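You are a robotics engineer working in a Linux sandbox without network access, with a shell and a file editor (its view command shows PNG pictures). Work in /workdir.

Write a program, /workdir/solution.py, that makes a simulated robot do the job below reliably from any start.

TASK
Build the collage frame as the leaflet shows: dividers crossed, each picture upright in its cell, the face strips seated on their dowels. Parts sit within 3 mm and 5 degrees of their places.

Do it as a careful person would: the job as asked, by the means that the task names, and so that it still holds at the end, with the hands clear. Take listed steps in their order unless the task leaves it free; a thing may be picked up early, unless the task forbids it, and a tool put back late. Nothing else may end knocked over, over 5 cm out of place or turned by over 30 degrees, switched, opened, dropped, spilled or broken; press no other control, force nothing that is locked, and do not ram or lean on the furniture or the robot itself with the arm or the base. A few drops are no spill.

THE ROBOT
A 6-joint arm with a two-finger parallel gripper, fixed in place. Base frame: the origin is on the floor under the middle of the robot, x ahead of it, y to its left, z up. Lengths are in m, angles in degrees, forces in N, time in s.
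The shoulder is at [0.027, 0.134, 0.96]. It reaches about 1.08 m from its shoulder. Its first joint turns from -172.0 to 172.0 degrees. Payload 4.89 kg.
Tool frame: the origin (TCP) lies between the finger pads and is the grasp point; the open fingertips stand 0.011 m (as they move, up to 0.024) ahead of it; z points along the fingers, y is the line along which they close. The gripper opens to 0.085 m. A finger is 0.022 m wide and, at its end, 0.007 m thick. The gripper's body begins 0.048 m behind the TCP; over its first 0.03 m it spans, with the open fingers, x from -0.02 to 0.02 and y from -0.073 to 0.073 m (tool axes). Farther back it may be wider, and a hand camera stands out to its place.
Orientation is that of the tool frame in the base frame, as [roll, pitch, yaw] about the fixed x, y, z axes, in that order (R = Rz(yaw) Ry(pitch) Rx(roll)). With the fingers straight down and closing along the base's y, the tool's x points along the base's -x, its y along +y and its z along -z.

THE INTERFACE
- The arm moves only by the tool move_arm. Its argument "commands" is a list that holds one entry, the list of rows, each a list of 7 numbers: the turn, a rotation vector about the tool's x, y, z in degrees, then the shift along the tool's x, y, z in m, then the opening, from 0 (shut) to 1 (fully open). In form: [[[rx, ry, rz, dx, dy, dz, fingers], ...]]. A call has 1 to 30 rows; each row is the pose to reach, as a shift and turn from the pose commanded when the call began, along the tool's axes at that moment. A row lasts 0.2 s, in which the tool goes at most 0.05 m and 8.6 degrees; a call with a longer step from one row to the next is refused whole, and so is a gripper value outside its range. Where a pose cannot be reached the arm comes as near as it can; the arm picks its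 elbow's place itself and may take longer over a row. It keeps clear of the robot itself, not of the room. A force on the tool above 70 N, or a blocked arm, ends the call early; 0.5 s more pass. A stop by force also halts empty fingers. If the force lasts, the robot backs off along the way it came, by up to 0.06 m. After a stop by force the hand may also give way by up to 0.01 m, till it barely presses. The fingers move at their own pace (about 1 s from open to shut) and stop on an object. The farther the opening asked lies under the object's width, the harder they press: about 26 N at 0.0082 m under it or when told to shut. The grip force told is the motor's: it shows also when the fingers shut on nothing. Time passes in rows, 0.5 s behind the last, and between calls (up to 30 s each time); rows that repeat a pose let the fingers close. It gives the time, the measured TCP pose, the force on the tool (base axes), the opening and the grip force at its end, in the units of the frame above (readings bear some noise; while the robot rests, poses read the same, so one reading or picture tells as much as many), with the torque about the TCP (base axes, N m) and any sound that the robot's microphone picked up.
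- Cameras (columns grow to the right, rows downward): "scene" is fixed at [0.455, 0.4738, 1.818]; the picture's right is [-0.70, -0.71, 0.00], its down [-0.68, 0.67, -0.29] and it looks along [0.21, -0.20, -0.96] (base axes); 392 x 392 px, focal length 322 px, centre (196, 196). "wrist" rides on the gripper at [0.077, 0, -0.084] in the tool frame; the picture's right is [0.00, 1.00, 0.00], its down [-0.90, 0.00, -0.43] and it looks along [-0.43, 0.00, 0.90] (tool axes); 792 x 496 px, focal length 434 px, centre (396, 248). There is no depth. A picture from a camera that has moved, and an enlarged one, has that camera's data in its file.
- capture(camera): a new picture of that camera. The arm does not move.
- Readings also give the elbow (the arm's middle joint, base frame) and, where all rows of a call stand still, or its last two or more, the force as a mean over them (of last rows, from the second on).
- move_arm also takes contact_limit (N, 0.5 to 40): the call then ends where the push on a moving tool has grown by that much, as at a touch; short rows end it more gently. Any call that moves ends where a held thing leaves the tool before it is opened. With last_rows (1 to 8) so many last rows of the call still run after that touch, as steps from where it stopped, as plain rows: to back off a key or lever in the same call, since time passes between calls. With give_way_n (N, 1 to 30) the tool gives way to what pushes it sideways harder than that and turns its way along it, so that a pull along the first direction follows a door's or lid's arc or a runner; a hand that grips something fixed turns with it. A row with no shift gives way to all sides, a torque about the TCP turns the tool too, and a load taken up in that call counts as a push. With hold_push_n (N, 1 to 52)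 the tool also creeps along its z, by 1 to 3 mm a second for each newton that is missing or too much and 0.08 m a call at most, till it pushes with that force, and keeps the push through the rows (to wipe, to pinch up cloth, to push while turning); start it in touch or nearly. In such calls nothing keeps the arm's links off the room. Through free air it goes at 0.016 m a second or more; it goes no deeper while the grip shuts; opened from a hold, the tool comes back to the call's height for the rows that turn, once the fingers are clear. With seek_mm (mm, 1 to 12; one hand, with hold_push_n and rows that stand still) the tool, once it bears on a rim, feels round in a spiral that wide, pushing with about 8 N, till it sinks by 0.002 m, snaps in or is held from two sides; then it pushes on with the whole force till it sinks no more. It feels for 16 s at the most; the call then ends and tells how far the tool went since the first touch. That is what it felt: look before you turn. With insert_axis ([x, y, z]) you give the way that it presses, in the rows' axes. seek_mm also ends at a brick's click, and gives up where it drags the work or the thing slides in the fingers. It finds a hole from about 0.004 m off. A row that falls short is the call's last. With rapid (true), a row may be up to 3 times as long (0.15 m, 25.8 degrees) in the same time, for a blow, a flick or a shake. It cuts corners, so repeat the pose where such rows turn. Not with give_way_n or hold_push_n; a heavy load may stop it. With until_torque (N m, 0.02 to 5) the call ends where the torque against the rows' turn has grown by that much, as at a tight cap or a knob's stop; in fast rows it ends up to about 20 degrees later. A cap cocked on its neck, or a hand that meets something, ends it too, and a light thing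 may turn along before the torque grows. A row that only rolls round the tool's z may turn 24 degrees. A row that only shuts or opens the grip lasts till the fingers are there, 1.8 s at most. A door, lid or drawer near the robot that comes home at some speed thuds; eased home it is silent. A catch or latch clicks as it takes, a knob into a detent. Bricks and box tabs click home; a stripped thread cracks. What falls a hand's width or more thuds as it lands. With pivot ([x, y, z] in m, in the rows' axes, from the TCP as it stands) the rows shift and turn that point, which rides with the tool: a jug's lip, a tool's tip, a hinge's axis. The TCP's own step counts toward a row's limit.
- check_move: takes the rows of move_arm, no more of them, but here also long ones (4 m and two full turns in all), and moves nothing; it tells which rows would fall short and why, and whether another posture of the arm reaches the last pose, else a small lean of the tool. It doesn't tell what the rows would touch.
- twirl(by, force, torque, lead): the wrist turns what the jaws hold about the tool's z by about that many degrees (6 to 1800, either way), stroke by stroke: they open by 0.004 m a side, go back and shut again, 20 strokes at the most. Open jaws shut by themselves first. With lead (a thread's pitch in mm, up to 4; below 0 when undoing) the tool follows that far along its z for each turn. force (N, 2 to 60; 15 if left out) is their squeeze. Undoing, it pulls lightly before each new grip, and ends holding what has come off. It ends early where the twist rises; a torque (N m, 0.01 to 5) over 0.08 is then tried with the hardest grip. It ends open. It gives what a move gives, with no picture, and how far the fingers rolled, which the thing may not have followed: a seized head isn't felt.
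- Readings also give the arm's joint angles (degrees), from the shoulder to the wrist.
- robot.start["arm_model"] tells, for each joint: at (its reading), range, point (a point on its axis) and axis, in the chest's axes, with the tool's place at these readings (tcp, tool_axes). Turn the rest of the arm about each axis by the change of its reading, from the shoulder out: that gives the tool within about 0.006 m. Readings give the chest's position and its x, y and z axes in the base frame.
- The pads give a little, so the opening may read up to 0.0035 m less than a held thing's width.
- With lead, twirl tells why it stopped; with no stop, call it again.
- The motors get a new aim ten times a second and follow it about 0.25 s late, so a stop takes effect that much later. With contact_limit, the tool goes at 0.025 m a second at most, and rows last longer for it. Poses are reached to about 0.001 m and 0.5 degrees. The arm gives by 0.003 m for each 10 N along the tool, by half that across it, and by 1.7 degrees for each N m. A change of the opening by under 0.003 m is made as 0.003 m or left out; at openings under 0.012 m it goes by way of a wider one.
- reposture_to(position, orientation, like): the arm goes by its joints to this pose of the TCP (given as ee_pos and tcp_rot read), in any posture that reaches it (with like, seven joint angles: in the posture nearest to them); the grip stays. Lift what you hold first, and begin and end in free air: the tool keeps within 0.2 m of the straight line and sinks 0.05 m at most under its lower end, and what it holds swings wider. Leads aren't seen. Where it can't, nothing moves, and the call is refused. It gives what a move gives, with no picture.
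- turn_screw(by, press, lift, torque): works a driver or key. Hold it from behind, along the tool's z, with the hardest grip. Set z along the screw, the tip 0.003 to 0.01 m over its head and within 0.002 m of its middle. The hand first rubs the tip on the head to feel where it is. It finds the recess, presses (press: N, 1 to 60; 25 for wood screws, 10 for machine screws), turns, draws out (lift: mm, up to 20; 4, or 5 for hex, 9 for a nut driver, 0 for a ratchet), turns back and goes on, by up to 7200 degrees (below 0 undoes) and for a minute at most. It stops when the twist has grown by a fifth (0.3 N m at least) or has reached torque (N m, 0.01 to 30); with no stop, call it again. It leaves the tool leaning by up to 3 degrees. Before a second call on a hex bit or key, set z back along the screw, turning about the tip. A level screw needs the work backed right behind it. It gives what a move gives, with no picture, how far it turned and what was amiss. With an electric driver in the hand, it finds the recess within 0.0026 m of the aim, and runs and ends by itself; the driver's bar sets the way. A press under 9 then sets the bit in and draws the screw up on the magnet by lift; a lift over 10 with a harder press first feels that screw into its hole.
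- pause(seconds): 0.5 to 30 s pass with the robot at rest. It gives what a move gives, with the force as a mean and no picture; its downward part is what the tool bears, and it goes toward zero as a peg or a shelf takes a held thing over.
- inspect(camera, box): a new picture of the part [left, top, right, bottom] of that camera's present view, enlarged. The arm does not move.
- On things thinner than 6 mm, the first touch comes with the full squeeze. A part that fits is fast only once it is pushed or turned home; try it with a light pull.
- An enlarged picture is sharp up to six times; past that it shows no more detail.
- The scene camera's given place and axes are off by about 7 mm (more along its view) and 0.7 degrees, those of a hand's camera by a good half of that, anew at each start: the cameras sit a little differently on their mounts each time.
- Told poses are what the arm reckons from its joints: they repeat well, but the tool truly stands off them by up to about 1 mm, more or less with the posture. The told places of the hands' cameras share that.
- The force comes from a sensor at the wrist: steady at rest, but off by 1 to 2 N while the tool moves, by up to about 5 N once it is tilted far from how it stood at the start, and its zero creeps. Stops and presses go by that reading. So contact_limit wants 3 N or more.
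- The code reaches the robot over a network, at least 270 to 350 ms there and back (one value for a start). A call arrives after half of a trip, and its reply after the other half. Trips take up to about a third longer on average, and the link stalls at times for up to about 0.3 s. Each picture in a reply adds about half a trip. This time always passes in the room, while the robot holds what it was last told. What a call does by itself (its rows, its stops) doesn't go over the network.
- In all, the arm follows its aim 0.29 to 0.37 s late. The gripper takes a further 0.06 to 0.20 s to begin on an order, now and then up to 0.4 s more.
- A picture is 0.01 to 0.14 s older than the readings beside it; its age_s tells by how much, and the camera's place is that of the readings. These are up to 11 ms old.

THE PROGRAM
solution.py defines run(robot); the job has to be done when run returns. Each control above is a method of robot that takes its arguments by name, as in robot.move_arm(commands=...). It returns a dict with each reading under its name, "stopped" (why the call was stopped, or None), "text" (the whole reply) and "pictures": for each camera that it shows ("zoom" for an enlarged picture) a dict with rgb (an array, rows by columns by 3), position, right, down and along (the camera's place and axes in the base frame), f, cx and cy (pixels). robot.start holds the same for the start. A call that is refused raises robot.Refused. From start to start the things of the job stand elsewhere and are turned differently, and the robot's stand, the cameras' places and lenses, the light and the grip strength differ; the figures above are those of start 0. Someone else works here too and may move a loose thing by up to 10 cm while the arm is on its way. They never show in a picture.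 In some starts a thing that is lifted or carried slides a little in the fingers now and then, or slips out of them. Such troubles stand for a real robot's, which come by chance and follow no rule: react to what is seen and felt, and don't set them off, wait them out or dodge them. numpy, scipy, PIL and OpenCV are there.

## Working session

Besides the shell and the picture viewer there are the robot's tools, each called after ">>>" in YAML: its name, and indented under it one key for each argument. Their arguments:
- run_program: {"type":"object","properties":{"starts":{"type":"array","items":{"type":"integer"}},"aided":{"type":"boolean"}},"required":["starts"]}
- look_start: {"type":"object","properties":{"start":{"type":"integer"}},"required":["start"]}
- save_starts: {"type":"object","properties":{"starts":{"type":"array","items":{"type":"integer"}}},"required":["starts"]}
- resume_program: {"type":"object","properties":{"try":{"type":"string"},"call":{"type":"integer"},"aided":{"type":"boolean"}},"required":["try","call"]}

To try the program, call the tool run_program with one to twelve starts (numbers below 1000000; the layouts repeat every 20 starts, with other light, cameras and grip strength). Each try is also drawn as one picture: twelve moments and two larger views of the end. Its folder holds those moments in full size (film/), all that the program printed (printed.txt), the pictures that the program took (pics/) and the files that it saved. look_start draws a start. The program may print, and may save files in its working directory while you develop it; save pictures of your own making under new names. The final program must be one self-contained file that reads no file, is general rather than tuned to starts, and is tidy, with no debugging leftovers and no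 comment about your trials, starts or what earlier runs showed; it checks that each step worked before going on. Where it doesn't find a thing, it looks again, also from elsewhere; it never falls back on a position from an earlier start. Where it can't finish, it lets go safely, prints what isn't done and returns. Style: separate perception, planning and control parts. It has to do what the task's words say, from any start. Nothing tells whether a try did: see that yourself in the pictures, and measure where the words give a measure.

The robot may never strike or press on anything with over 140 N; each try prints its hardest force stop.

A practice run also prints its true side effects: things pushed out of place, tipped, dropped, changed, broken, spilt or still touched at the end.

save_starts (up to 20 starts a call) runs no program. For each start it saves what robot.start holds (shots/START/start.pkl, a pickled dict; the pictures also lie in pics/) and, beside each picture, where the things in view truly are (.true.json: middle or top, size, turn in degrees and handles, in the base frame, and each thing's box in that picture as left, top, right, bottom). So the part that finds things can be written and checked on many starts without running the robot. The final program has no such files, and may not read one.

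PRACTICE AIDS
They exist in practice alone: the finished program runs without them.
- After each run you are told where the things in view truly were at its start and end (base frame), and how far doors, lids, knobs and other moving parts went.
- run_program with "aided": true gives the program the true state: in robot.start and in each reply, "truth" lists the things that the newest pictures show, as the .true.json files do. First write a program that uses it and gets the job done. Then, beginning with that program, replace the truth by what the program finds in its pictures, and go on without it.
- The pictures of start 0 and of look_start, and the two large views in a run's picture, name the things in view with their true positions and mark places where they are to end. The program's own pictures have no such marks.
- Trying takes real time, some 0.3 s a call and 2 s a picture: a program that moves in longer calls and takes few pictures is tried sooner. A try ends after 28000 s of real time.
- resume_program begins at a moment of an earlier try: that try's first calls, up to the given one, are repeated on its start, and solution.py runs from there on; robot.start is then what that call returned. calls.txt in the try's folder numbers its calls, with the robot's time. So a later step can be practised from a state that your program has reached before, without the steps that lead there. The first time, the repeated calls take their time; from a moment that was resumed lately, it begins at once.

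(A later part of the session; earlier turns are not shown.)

View /workdir/v/sc0.png

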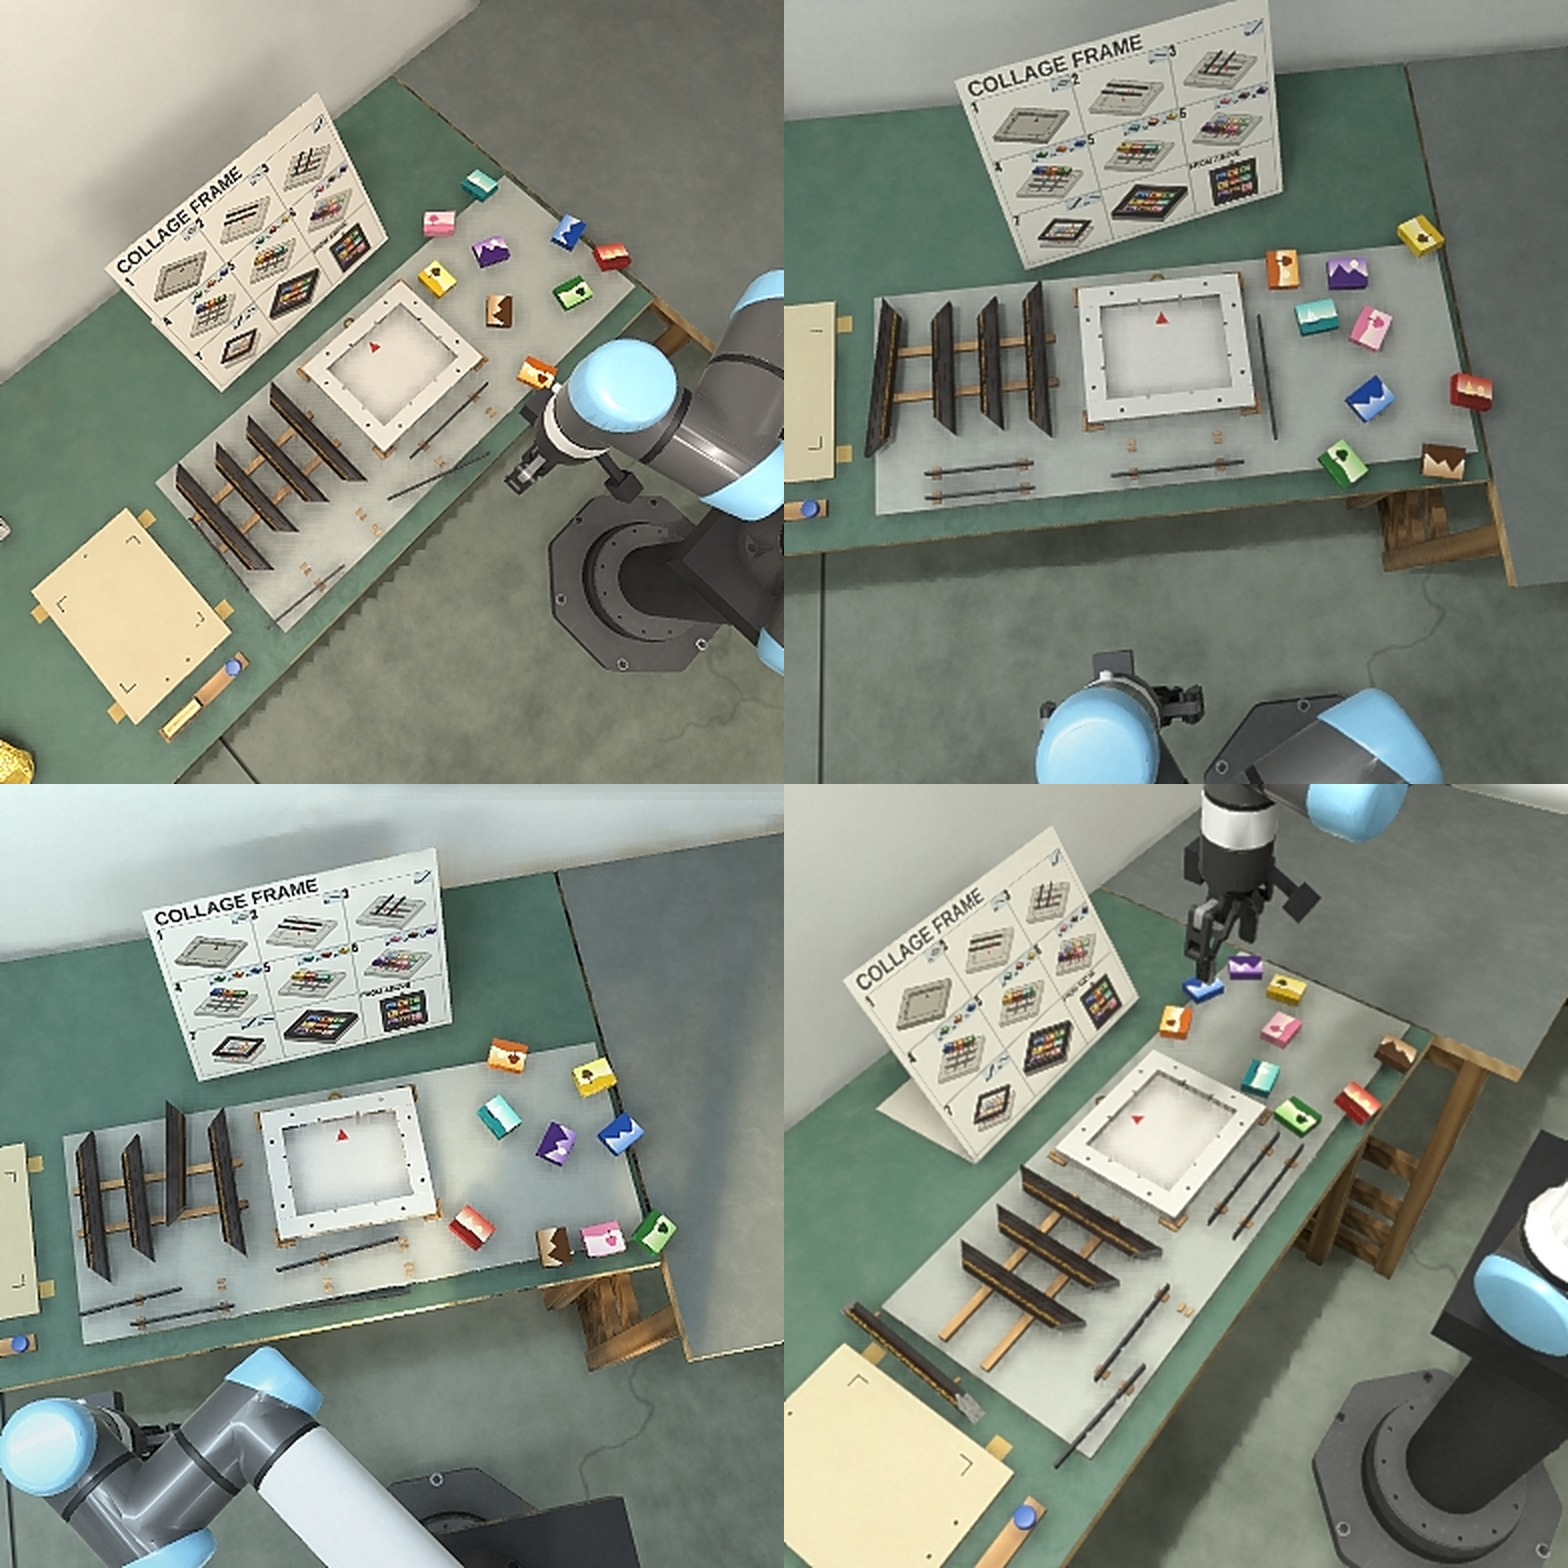

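View /workdir/v/sc4.png

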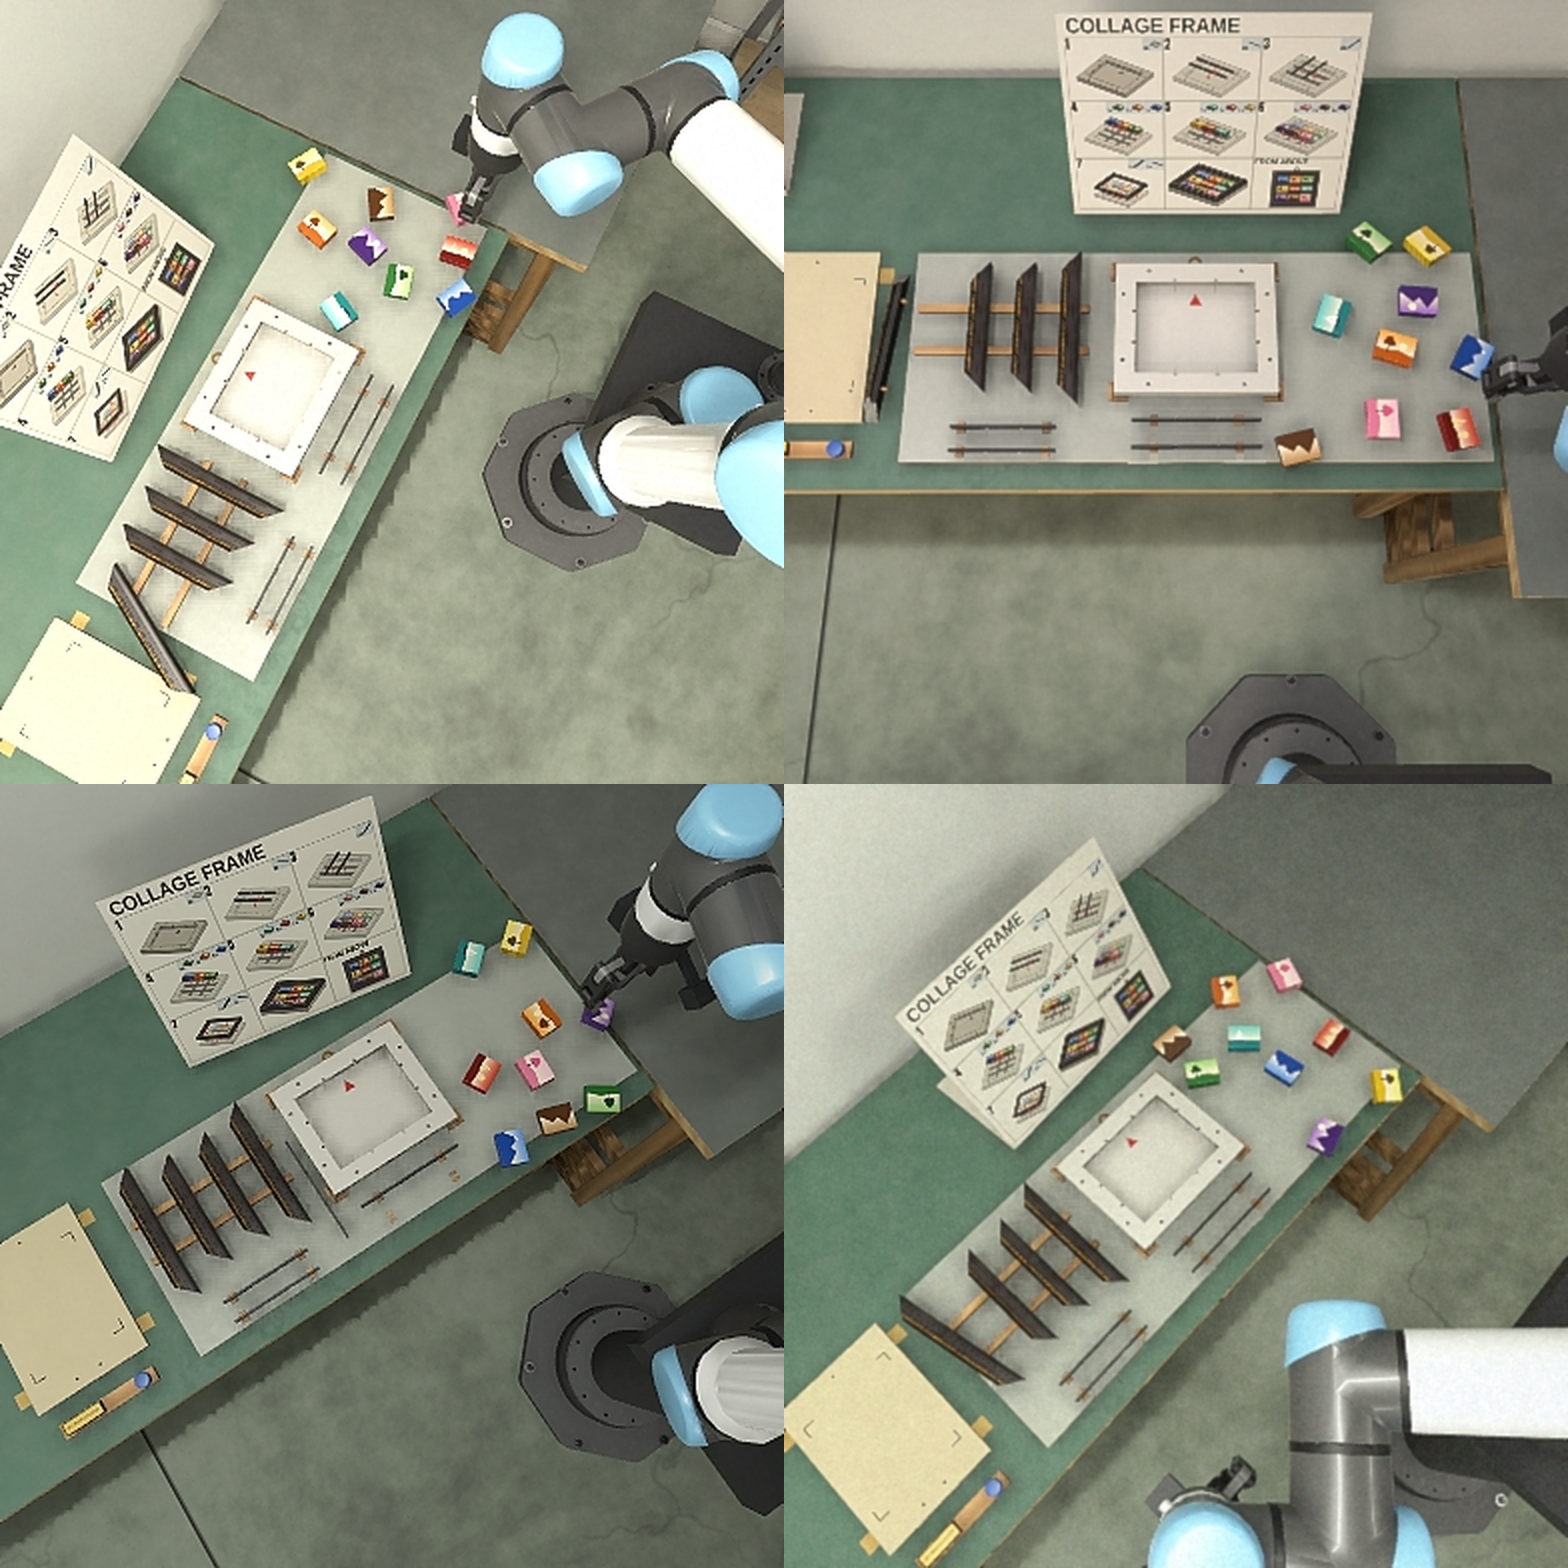

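View /workdir/v/sc8.png

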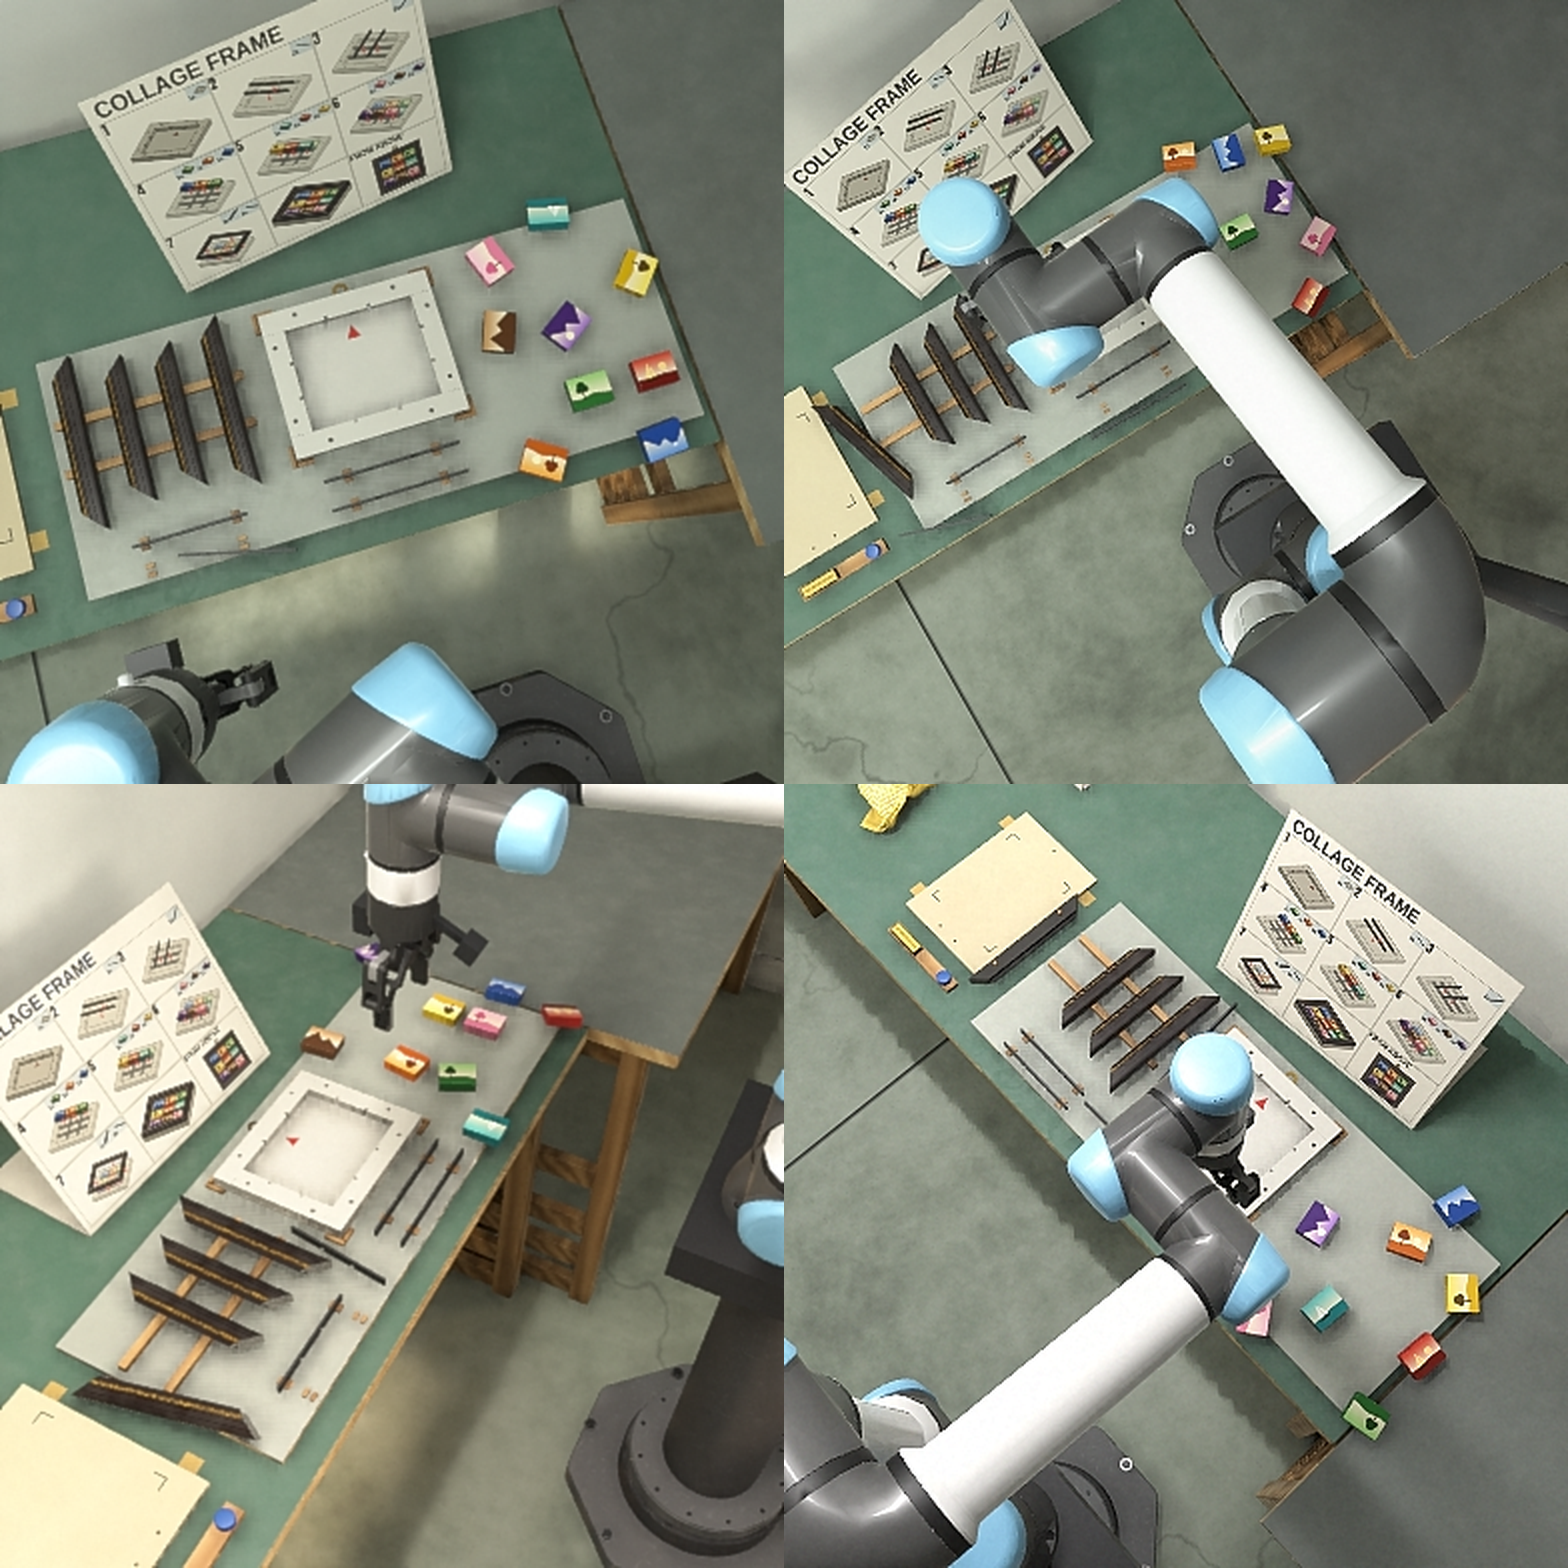

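```bash
cd /workdir && python3 - <<'E'
import json,pickle
for s in range(20):
    T={}
    for c in ('scene','wrist'):
        for t in json.load(open(f'shots/{s}/pics/000_{c}.true.json'))['things']:
            T[(t['name'],tuple(t['centre']))]=t
    print('--',s, len(T))
    for k,t in T.items():
        if 'block' in t['name']: continue
        print('  ',t['name'],t['centre'],t['yaw'],t['tilt'], t['size'] if s<2 else '', {a:b for a,b in t.items() if a not in('name','centre','yaw','tilt','size','box','foot_top_z')} or '')
E
```

```text
-- 0 16
   long divider [0.575, 0.218, 0.756] -90.0 0 [0.189, 0.004, 0.014] 
   long divider [0.52, 0.299, 0.756] -110.0 0 [0.189, 0.004, 0.014] 
   short divider [0.532, 0.587, 0.756] 85.0 0 [0.153, 0.004, 0.014] 
   short divider [0.679, 0.645, 0.756] -3.0 0 [0.153, 0.004, 0.014] 
   long face strip [0.715, 0.406, 0.764] 0.0 0 [0.24, 0.03, 0.027] 
   short face strip [0.715, 0.474, 0.764] 0.0 0 [0.204, 0.03, 0.027] 
   long face strip [0.715, 0.61, 0.764] 0.0 0 [0.24, 0.03, 0.027] 
-- 1 16
   long divider [0.757, 0.074, 0.756] 0.0 0 [0.189, 0.004, 0.014] 
   long divider [0.635, 0.218, 0.756] -90.0 0 [0.189, 0.004, 0.014] 
   short divider [0.665, 0.498, 0.756] -90.0 0 [0.153, 0.004, 0.014] 
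   short divider [0.63, 0.498, 0.756] -90.0 0 [0.153, 0.004, 0.014] 
   long face strip [0.815, 0.406, 0.764] 0.0 0 [0.24, 0.03, 0.027] 
   short face strip [0.815, 0.474, 0.764] 0.0 0 [0.204, 0.03, 0.027] 
   long face strip [0.812, 0.625, 0.764] 173.0 0 [0.24, 0.03, 0.027] 
-- 2 16
   long divider [0.577, 0.107, 0.756] -86.0 0  
   long divider [0.506, 0.105, 0.747] -93.0 0  
   short divider [0.564, 0.421, 0.756] 94.0 0  
   short divider [0.53, 0.348, 0.756] -90.0 0  
   long face strip [0.715, 0.256, 0.764] 0.0 0  
   short face strip [0.763, 0.325, 0.764] 173.0 2  
   long face strip [0.715, 0.46, 0.764] 0.0 0  
-- 3 16
   long divider [0.475, 0.068, 0.756] -90.0 0  
   long divider [0.435, 0.068, 0.756] -90.0 0  
   short divider [0.465, 0.348, 0.756] -90.0 0  
   short divider [0.434, 0.453, 0.756] -95.0 0  
   long face strip [0.615, 0.256, 0.764] 0.0 0  
   short face strip [0.615, 0.324, 0.764] 0.0 0  
   long face strip [0.669, 0.522, 0.755] 177.0 90  
-- 4 16
   long divider [0.525, 0.218, 0.756] -90.0 0  
   long divider [0.485, 0.218, 0.756] -90.0 0  
   short divider [0.515, 0.498, 0.756] -90.0 0  
   short divider [0.48, 0.498, 0.756] -90.0 0  
   long face strip [0.665, 0.406, 0.764] 0.0 0  
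   short face strip [0.665, 0.474, 0.764] 0.0 0  
   long face strip [0.648, 0.657, 0.761] -29.0 5  
-- 5 16
   long divider [0.625, 0.218, 0.756] -90.0 0  
   long divider [0.585, 0.218, 0.756] -90.0 0  
   short divider [0.615, 0.498, 0.756] -90.0 0  
   short divider [0.58, 0.498, 0.756] -90.0 0  
   long face strip [0.765, 0.406, 0.764] 0.0 0  
   short face strip [0.765, 0.474, 0.764] 0.0 0  
   long face strip [0.744, 0.678, 0.755] 174.0 90  
-- 6 16
   long divider [0.575, 0.268, 0.756] -90.0 0  
   long divider [0.64, 0.407, 0.756] -180.0 0  
   short divider [0.565, 0.548, 0.756] -90.0 0  
   short divider [0.53, 0.548, 0.756] -90.0 0  
   long face strip [0.715, 0.456, 0.764] 0.0 0  
   short face strip [0.715, 0.524, 0.764] 0.0 0  
   long face strip [0.715, 0.66, 0.764] 0.0 0  
-- 7 16
   long divider [0.625, 0.118, 0.756] -90.0 0  
   long divider [0.585, 0.118, 0.756] -90.0 0  
   short divider [0.615, 0.398, 0.756] -90.0 0  
   short divider [0.58, 0.398, 0.756] -90.0 0  
   long face strip [0.765, 0.306, 0.764] 0.0 0  
   short face strip [0.765, 0.374, 0.764] 0.0 0  
   long face strip [0.771, 0.54, 0.764] 11.0 0  
-- 8 16
   long divider [0.675, 0.118, 0.756] -90.0 0  
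   long divider [0.635, 0.118, 0.756] -90.0 0  
   short divider [0.665, 0.398, 0.756] -90.0 0  
   short divider [0.619, 0.345, 0.756] 76.0 0  
   long face strip [0.815, 0.306, 0.764] 0.0 0  
   short face strip [0.815, 0.374, 0.764] 0.0 0  
   long face strip [0.815, 0.51, 0.764] 0.0 0  
-- 9 16
   long divider [0.475, 0.118, 0.756] -90.0 0  
   long divider [0.401, 0.133, 0.747] 88.0 0  
   short divider [0.465, 0.398, 0.756] -90.0 0  
   short divider [0.406, 0.512, 0.754] -109.0 5  
   long face strip [0.615, 0.306, 0.764] 0.0 0  
   short face strip [0.615, 0.374, 0.764] 0.0 0  
   long face strip [0.589, 0.557, 0.758] -162.0 10  
   short face strip [0.615, 0.442, 0.764] 0.0 0  
-- 10 16
   long divider [0.525, 0.168, 0.756] -90.0 0  
   long divider [0.485, 0.168, 0.756] -90.0 0  
   short divider [0.515, 0.448, 0.756] -90.0 0  
   short divider [0.552, 0.317, 0.756] 173.0 0  
   long face strip [0.665, 0.356, 0.764] 0.0 0  
   short face strip [0.665, 0.424, 0.764] 0.0 0  
   long face strip [0.62, 0.602, 0.759] -168.0 38  
-- 11 16
   long divider [0.758, 0.362, 0.756] -175.0 0  
   long divider [0.56, 0.314, 0.756] 91.0 0  
   short divider [0.565, 0.498, 0.756] -90.0 0  
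   short divider [0.53, 0.498, 0.756] -90.0 0  
   long face strip [0.715, 0.406, 0.764] 0.0 0  
   short face strip [0.715, 0.474, 0.764] 0.0 0  
   long face strip [0.681, 0.692, 0.753] 0.0 180  
-- 12 16
   long divider [0.525, 0.168, 0.756] -90.0 0  
   long divider [0.485, 0.168, 0.756] -90.0 0  
   short divider [0.687, 0.61, 0.742] -178.0 90  
   short divider [0.48, 0.448, 0.756] -90.0 0  
   long face strip [0.665, 0.356, 0.764] 0.0 0  
   short face strip [0.665, 0.424, 0.764] 0.0 0  
   long face strip [0.665, 0.56, 0.764] 0.0 0  
-- 13 16
   long divider [0.584, 0.171, 0.756] -103.0 0  
   long divider [0.624, -0.02, 0.756] 0.0 0  
   short divider [0.551, 0.46, 0.747] 89.0 0  
   short divider [0.58, 0.448, 0.756] -90.0 0  
   long face strip [0.765, 0.356, 0.764] 0.0 0  
   short face strip [0.765, 0.424, 0.764] 0.0 0  
   long face strip [0.787, 0.579, 0.764] -171.0 0  
-- 14 16
   long divider [0.525, 0.168, 0.756] -90.0 0  
   long divider [0.485, 0.168, 0.756] -90.0 0  
   short divider [0.515, 0.448, 0.756] -90.0 0  
   short divider [0.468, 0.461, 0.756] -67.0 0  
   long face strip [0.665, 0.356, 0.764] 0.0 0  
   short face strip [0.665, 0.424, 0.764] 0.0 0  
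   long face strip [0.665, 0.56, 0.764] 0.0 0  
-- 15 16
   long divider [0.625, 0.268, 0.756] -90.0 0  
   long divider [0.585, 0.268, 0.756] -90.0 0  
   short divider [0.615, 0.548, 0.756] -90.0 0  
   short divider [0.58, 0.548, 0.756] -90.0 0  
   long face strip [0.765, 0.456, 0.764] 0.0 0  
   short face strip [0.765, 0.524, 0.764] 0.0 0  
   long face strip [0.82, 0.702, 0.756] -21.0 28  
-- 16 16
   long divider [0.575, 0.218, 0.756] -90.0 0  
   long divider [0.494, 0.256, 0.746] 77.0 102  
   short divider [0.565, 0.498, 0.756] -90.0 0  
   short divider [0.5, 0.435, 0.748] 70.0 102  
   long face strip [0.715, 0.406, 0.764] 0.0 0  
   short face strip [0.715, 0.474, 0.764] 0.0 0  
   long face strip [0.64, 0.628, 0.764] 10.0 1  
-- 17 16
   long divider [0.53, -0.163, 0.756] -2.0 0  
   long divider [0.485, 0.068, 0.756] -90.0 0  
   short divider [0.515, 0.348, 0.756] -90.0 0  
   short divider [0.48, 0.348, 0.756] -90.0 0  
   long face strip [0.665, 0.256, 0.764] 0.0 0  
   short face strip [0.665, 0.324, 0.764] 0.0 0  
   long face strip [0.665, 0.46, 0.764] 0.0 0  
-- 18 16
   long divider [0.575, 0.218, 0.756] -90.0 0  
   long divider [0.498, 0.115, 0.742] 96.0 90  
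   short divider [0.565, 0.498, 0.756] -90.0 0  
   short divider [0.521, 0.328, 0.756] -119.0 0  
   long face strip [0.715, 0.406, 0.764] 0.0 0  
   short face strip [0.715, 0.474, 0.764] 0.0 0  
   long face strip [0.79, 0.663, 0.76] -153.0 23  
-- 19 16
   long divider [0.542, 0.075, 0.756] 94.0 0  
   long divider [0.485, 0.118, 0.756] -90.0 0  
   short divider [0.515, 0.398, 0.756] -90.0 0  
   short divider [0.48, 0.398, 0.756] -90.0 0  
   long face strip [0.665, 0.306, 0.764] 0.0 0  
   short face strip [0.765, 0.381, 0.759] 5.0 6  
   long face strip [0.665, 0.51, 0.764] 0.0 0  
```

View /workdir/v/sc12.png

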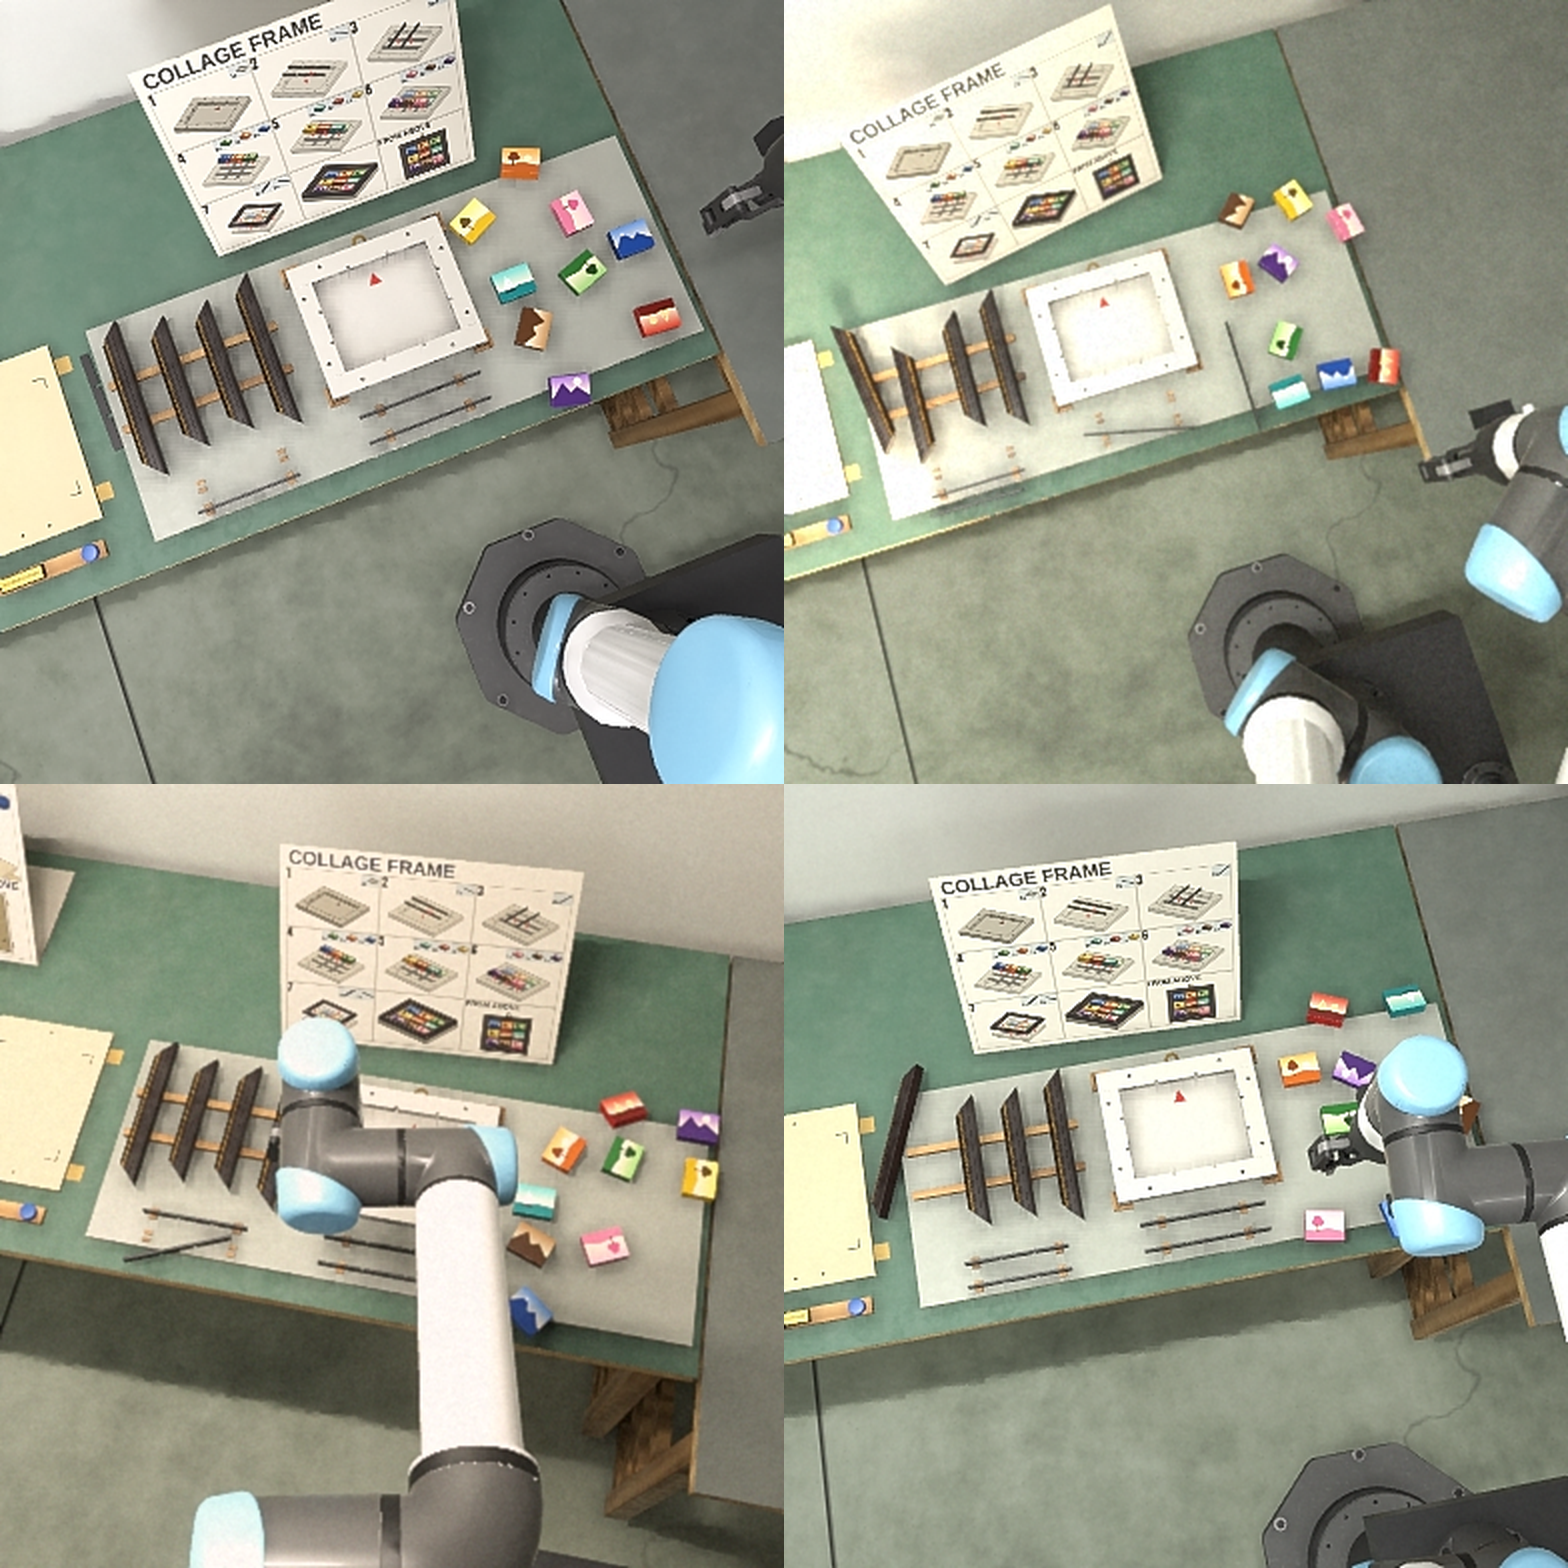

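View /workdir/v/sc16.png

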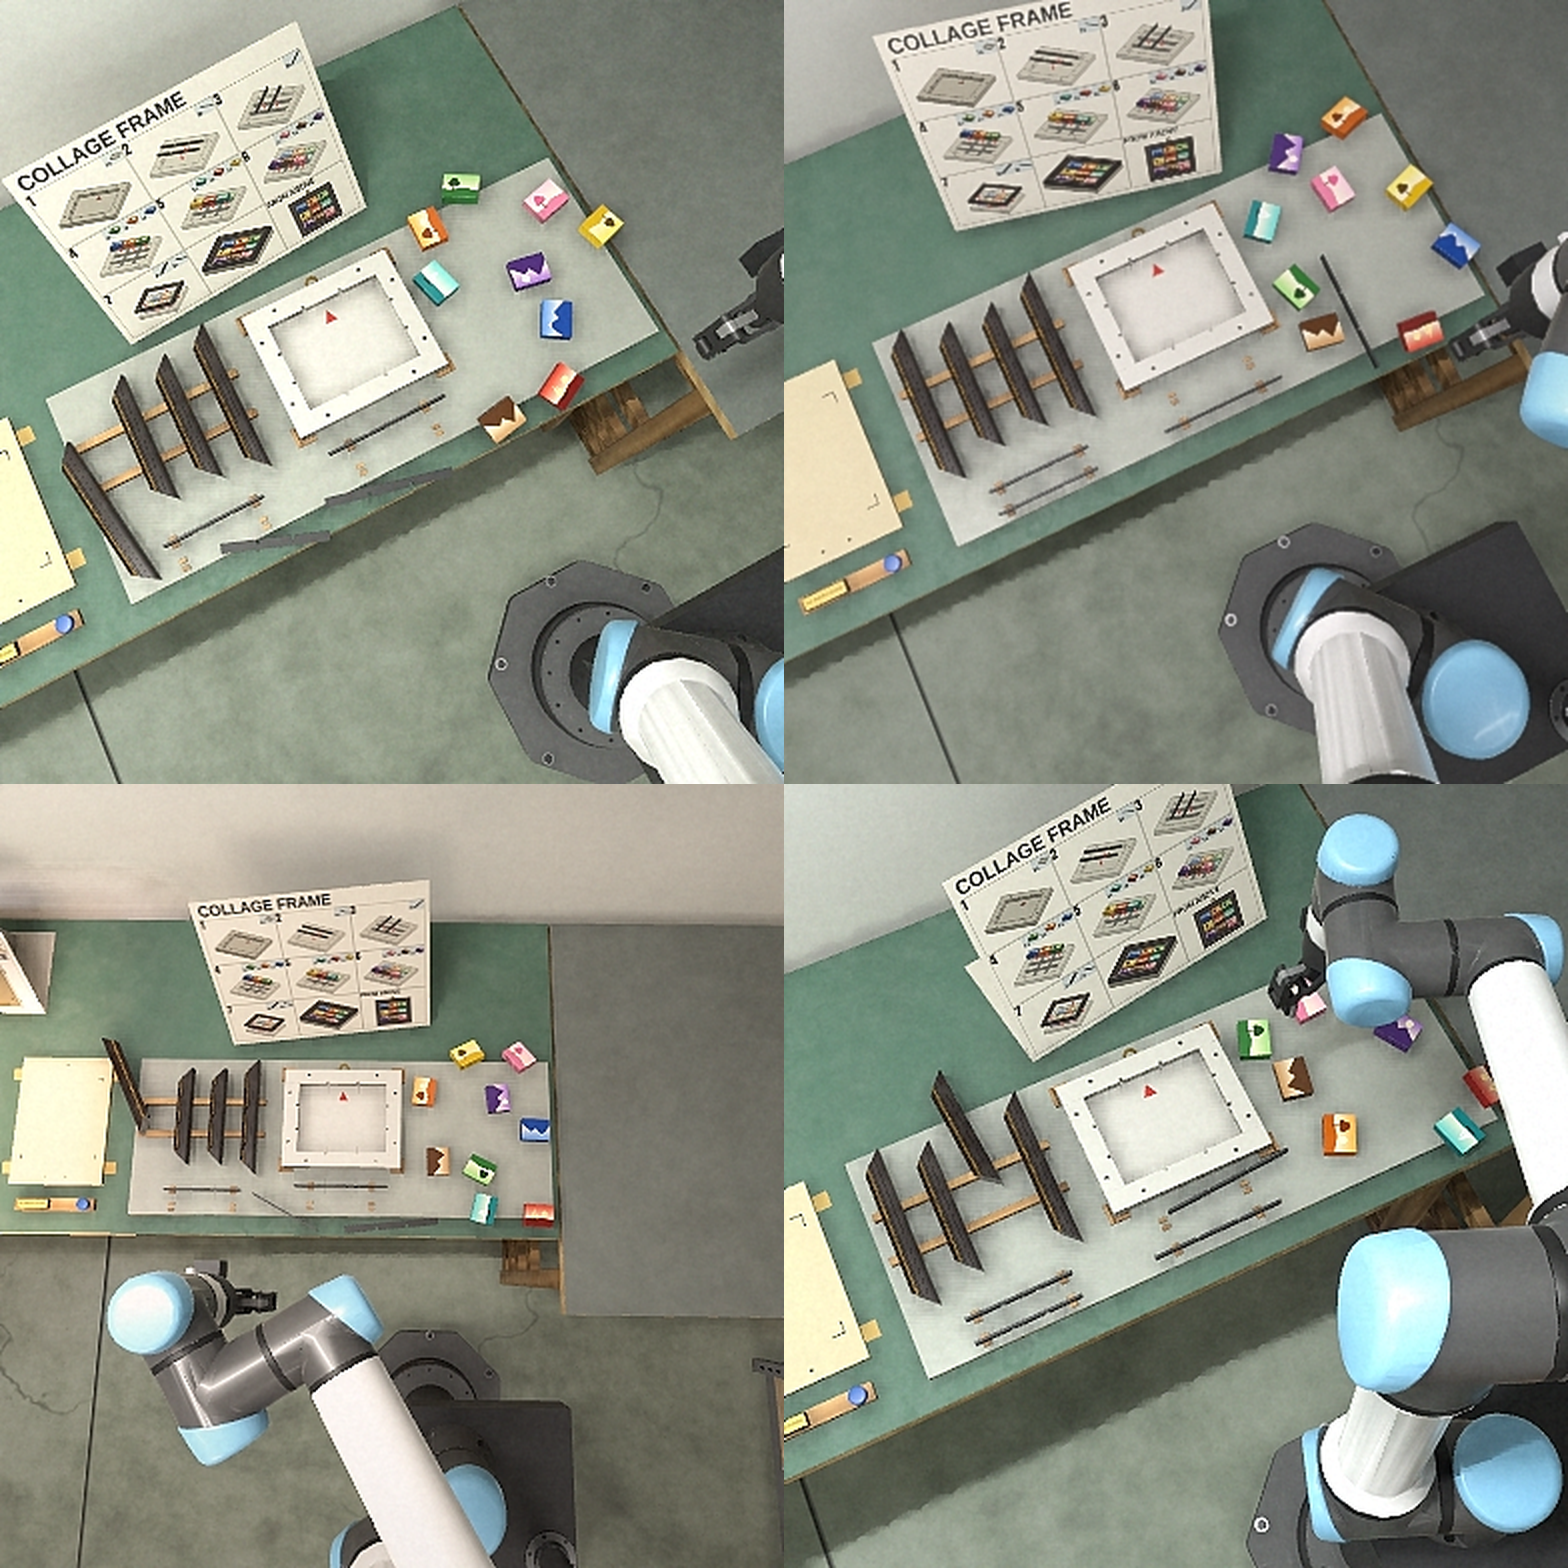

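```bash
cd /workdir && python3 - <<'E'
import json,pickle
for s in range(20):
    T={}
    for c in ('scene','wrist'):
        for t in json.load(open(f'shots/{s}/pics/000_{c}.true.json'))['things']:
            T[(t['name'],tuple(t['centre']))]=t
    print(s, ' '.join(f"({t['centre'][0]:.2f},{t['centre'][1]:.2f},{t['centre'][2]:.3f}|{t['tilt']})" for t in T.values() if 'block' in t['name'] and (t['tilt'] or t['centre'][2]!=0.758)))
E
```

```text
0 (0.58,-0.22,0.756|13) (0.86,-0.15,0.755|13) (0.85,-0.04,0.756|13)
1 (0.95,-0.19,0.756|13) (0.70,-0.22,0.757|16) (0.61,-0.16,0.756|16)
2 (0.52,-0.37,0.757|13)
3 (0.41,-0.15,0.756|15) (0.41,-0.28,0.756|15)
4 (0.46,-0.07,0.756|15) (0.81,-0.17,0.755|12) (0.52,-0.22,0.756|12)
5 (0.91,-0.05,0.756|11) (0.90,-0.14,0.757|14)
6 (0.51,-0.07,0.757|14) (0.64,-0.17,0.757|15)
7 (0.56,-0.26,0.757|14)
8 (0.60,-0.24,0.754|14) (0.95,-0.20,0.757|18)
9 (0.75,-0.17,0.757|15) (0.69,-0.33,0.755|12) (0.41,-0.23,0.757|16)
10 (0.57,-0.28,0.754|13) (0.47,-0.27,0.758|16) (0.81,-0.26,0.755|14)
11 (0.86,-0.11,0.755|12) (0.54,-0.23,0.755|12) (0.66,-0.22,0.755|16) (0.51,0.06,0.756|15)
12 (0.80,-0.10,0.756|15) (0.45,-0.04,0.755|14)
13 (0.90,-0.10,0.757|14) (0.83,-0.27,0.756|16)
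14 (0.80,-0.13,0.757|14)
15 (0.63,-0.17,0.756|15) (0.91,0.01,0.755|12) (0.90,-0.11,0.756|19)
16 (0.86,-0.06,0.756|12) (0.70,-0.22,0.757|14) (0.51,-0.03,0.756|14) (0.51,0.07,0.756|16)
17 (0.81,-0.30,0.755|13) (0.46,-0.24,0.756|19)
18 (0.86,-0.04,0.756|13) (0.85,-0.15,0.757|13)
19 (0.78,-0.32,0.756|13) (0.81,-0.23,0.755|16) (0.52,-0.32,0.756|18)
```

```bash
mkdir -p /workdir/dev && cd /workdir && cat > dev/mini.py <<'E'
import numpy as np, pickle
from scipy.spatial.transform import Rotation as Rot
def Rof(r): return Rot.from_euler('xyz', r['tcp_rot'], degrees=True).as_matrix()
def down(yaw=0, pitch=0, roll=0):
    return Rot.from_euler('z',yaw,degrees=True).as_matrix()@Rot.from_euler('y',-pitch,degrees=True).as_matrix()@Rot.from_euler('x',roll,degrees=True).as_matrix()@np.diag([-1.,1,-1])
class Arm:
    def __init__(s,robot):
        s.r=robot; s.last=robot.start; s.p=np.array(s.last['ee_pos']); s.R=Rof(s.last); s.g=1.0; s.log=[]
    def go(s,p,R=None,g=None,step=0.04,**kw):
        p=np.array(p,float); R=s.R if R is None else R; g=s.g if g is None else g
        d=s.R.T@(p-s.p); rv=Rot.from_matrix(s.R.T@R).as_rotvec(degrees=True)
        n=int(max(1,np.ceil(np.linalg.norm(d)/step),np.ceil(np.linalg.norm(rv)/8)))
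        if n>28:
            s.go((p+s.p)/2,s.R@Rot.from_rotvec(rv/2,degrees=True).as_matrix(),g,step,**kw); return s.go(p,R,g,step,**kw)
        rows=[[*(rv*k/n),*(d*k/n),g] for k in list(range(1,n+1))+[n]]
        s.last=s.r.move_arm(commands=[[list(map(float,x)) for x in rows]],**kw)
        s.p,s.R,s.g=p,R,g
        print('go',np.round(p,4),'err mm',np.round((np.array(s.last['ee_pos'])-p)*1e3,2),'rot',np.round(Rot.from_matrix(R.T@Rof(s.last)).as_rotvec(degrees=True),2),s.last['stopped'],s.last['time_s'],s.last['joint angles'],list(s.last.get('pictures',{})))
        return s.last
E
cat dev/mini.py > solution.py; cat >> solution.py <<'E'
def run(robot):
    a=Arm(robot); out=[]
    r=robot.inspect(camera='scene',box=[50,40,200,200]); print(r['text']); out.append(r)
    r=a.go([0.72,0.218,0.95],down(0,20)); print(r['text'])
    out.append(robot.capture(camera='wrist'))
    out.append(robot.inspect(camera='wrist',box=[200,100,600,350]))
    a.go([0.74,0.218,0.90],down(0,-25))
    out.append(robot.capture(camera='wrist'))
    a.go([0.62,0.218,0.82],down(0,0))
    out.append(robot.capture(camera='wrist'))
    a.go([0.68,0.47,0.9],down(0,0))
    out.append(robot.capture(camera='wrist'))
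    a.go([0.68,0.37,0.80],down(90,20))
    out.append(robot.capture(camera='wrist'))
    a.go([0.68,0.37,0.95],down(0,0))
    a.go([0.72,-0.08,0.95],down(0,-10))
    out.append(robot.capture(camera='wrist'))
    pickle.dump(out,open('out.pkl','wb'))
E
```

```text
(no output)
```

>>> run_program:
  starts: [0]
  aided: true

```text
start 0: the program ran to its end; ended at 25 s after 15 calls; force stops 0; side effects: none; picture: runs/003_start0/film.png
truly, at the start (base frame, m): long divider middle [0.575, 0.218, 0.756], turned -90.0 degrees; long divider middle [0.52, 0.299, 0.756], turned -110.0 degrees; short divider middle [0.532, 0.587, 0.756], turned 85.0 degrees; short divider middle [0.679, 0.645, 0.756], turned -3.0 degrees; picture block middle [0.672, -0.2, 0.758], turned -75.0 degrees; picture block middle [0.526, 0.05, 0.758], turned 19.0 degrees; picture block middle [0.585, -0.112, 0.758], turned 75.0 degrees; picture block middle [0.775, 0.046, 0.758], turned 178.0 degrees; picture block middle [0.583, -0.221, 0.756], turned -117.0 degrees; picture block middle [0.859, -0.155, 0.755], turned 178.0 degrees; picture block middle [0.746, -0.067, 0.758], turned -114.0 degrees; picture block middle [0.653, 0.01, 0.758], turned -49.0 degrees; picture block middle [0.854, -0.041, 0.756], turned -139.0 degrees; long face strip middle [0.715, 0.406, 0.764], turned 0.0 degrees; short face strip middle [0.715, 0.474, 0.764], turned 0.0 degrees; long face strip middle [0.715, 0.61, 0.764], turned 0.0 degrees
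truly, at the end (base frame, m): long divider middle [0.575, 0.218, 0.756], turned -90.0 degrees; long divider middle [0.52, 0.299, 0.756], turned -110.0 degrees; short divider middle [0.532, 0.587, 0.756], turned 85.0 degrees; short divider middle [0.679, 0.645, 0.756], turned -3.0 degrees; picture block middle [0.672, -0.2, 0.758], turned -75.0 degrees; picture block middle [0.526, 0.05, 0.758], turned 19.0 degrees; picture block middle [0.585, -0.112, 0.758], turned 75.0 degrees; picture block middle [0.775, 0.046, 0.758], turned 178.0 degrees; picture block middle [0.583, -0.221, 0.756], turned -117.0 degrees; picture block middle [0.859, -0.155, 0.755], turned 178.0 degrees; picture block middle [0.746, -0.067, 0.758], turned -114.0 degrees; picture block middle [0.653, 0.01, 0.758], turned -49.0 degrees; picture block middle [0.854, -0.041, 0.756], turned -139.0 degrees; long face strip middle [0.715, 0.406, 0.764], turned 0.0 degrees; short face strip middle [0.715, 0.474, 0.764], turned 0.0 degrees; long face strip middle [0.715, 0.61, 0.764], turned 0.0 degrees
2.45 times; it has an f, cx and cy of its own
go [0.72  0.218 0.95 ] err mm [ 0.3 -0.5  0.2] rot [ 0.03 -0.1   0.09] None 3.2 [8.1, 24.1, 0.0, 97.3, 141.3, 92.8, 7.8] []
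time_s: 3.2
ee_pos: [0.7203, 0.2175, 0.9502]
tcp_rot: [180.0, 20.1, 179.9]
force: [-0.4, 0.8, -0.1]
torque: [-0.15, -0.04, -0.03]
gripper_width: 0.0851
finger_force: 0.0
joint angles: [8.1, 24.1, 0.0, 97.3, 141.3, 92.8, 7.8]
elbow: [0.231, 0.0311, 1.3481]
joints allow a turn about the tool's z of: [160.0, -180.0]
chest position: [0.0, 0.0, 0.96]
chest axes: [[1.0, 0.0, 0.0], [0.0, 1.0, 0.0], [0.0, 0.0, 1.0]]
go [0.74  0.218 0.9  ] err mm [-0.5 -0.1  0.3] rot [0.06 0.   0.09] None 6.6 [6.1, 49.8, 0.0, 50.9, 75.8, 87.5, 5.6] []
go [0.62  0.218 0.82 ] err mm [ 0.4 -0.4  0.3] rot [ 0.  -0.1  0.1] None 9.2 [8.4, 28.5, 0.0, 105.3, 133.8, 90.0, 8.5] []
go [0.68 0.47 0.9 ] err mm [-0.4 -0.3  0.3] rot [0.1 0.  0.1] None 12.3 [27.3, 43.8, 0.0, 64.6, 108.4, 90.1, 27.4] []
go [0.68 0.37 0.8 ] err mm [0.2 0.3 0.4] rot [ 0.07 -0.   -0.09] None 16.4 [13.6, 41.0, 0.0, 91.0, 136.9, 70.6, -75.7] []
go [0.68 0.37 0.95] err mm [-0.7 -0.4 -0.1] rot [-0.   0.  -0.1] None 20.6 [20.1, 33.8, 0.0, 74.3, 108.0, 90.0, 20.0] []
go [ 0.72 -0.08  0.95] err mm [-0.1 -0.6  0.6] rot [ 0.1 -0.1  0. ] None 24.2 [-17.5, 31.3, 0.0, 76.2, 98.1, 93.0, -17.2] []
```

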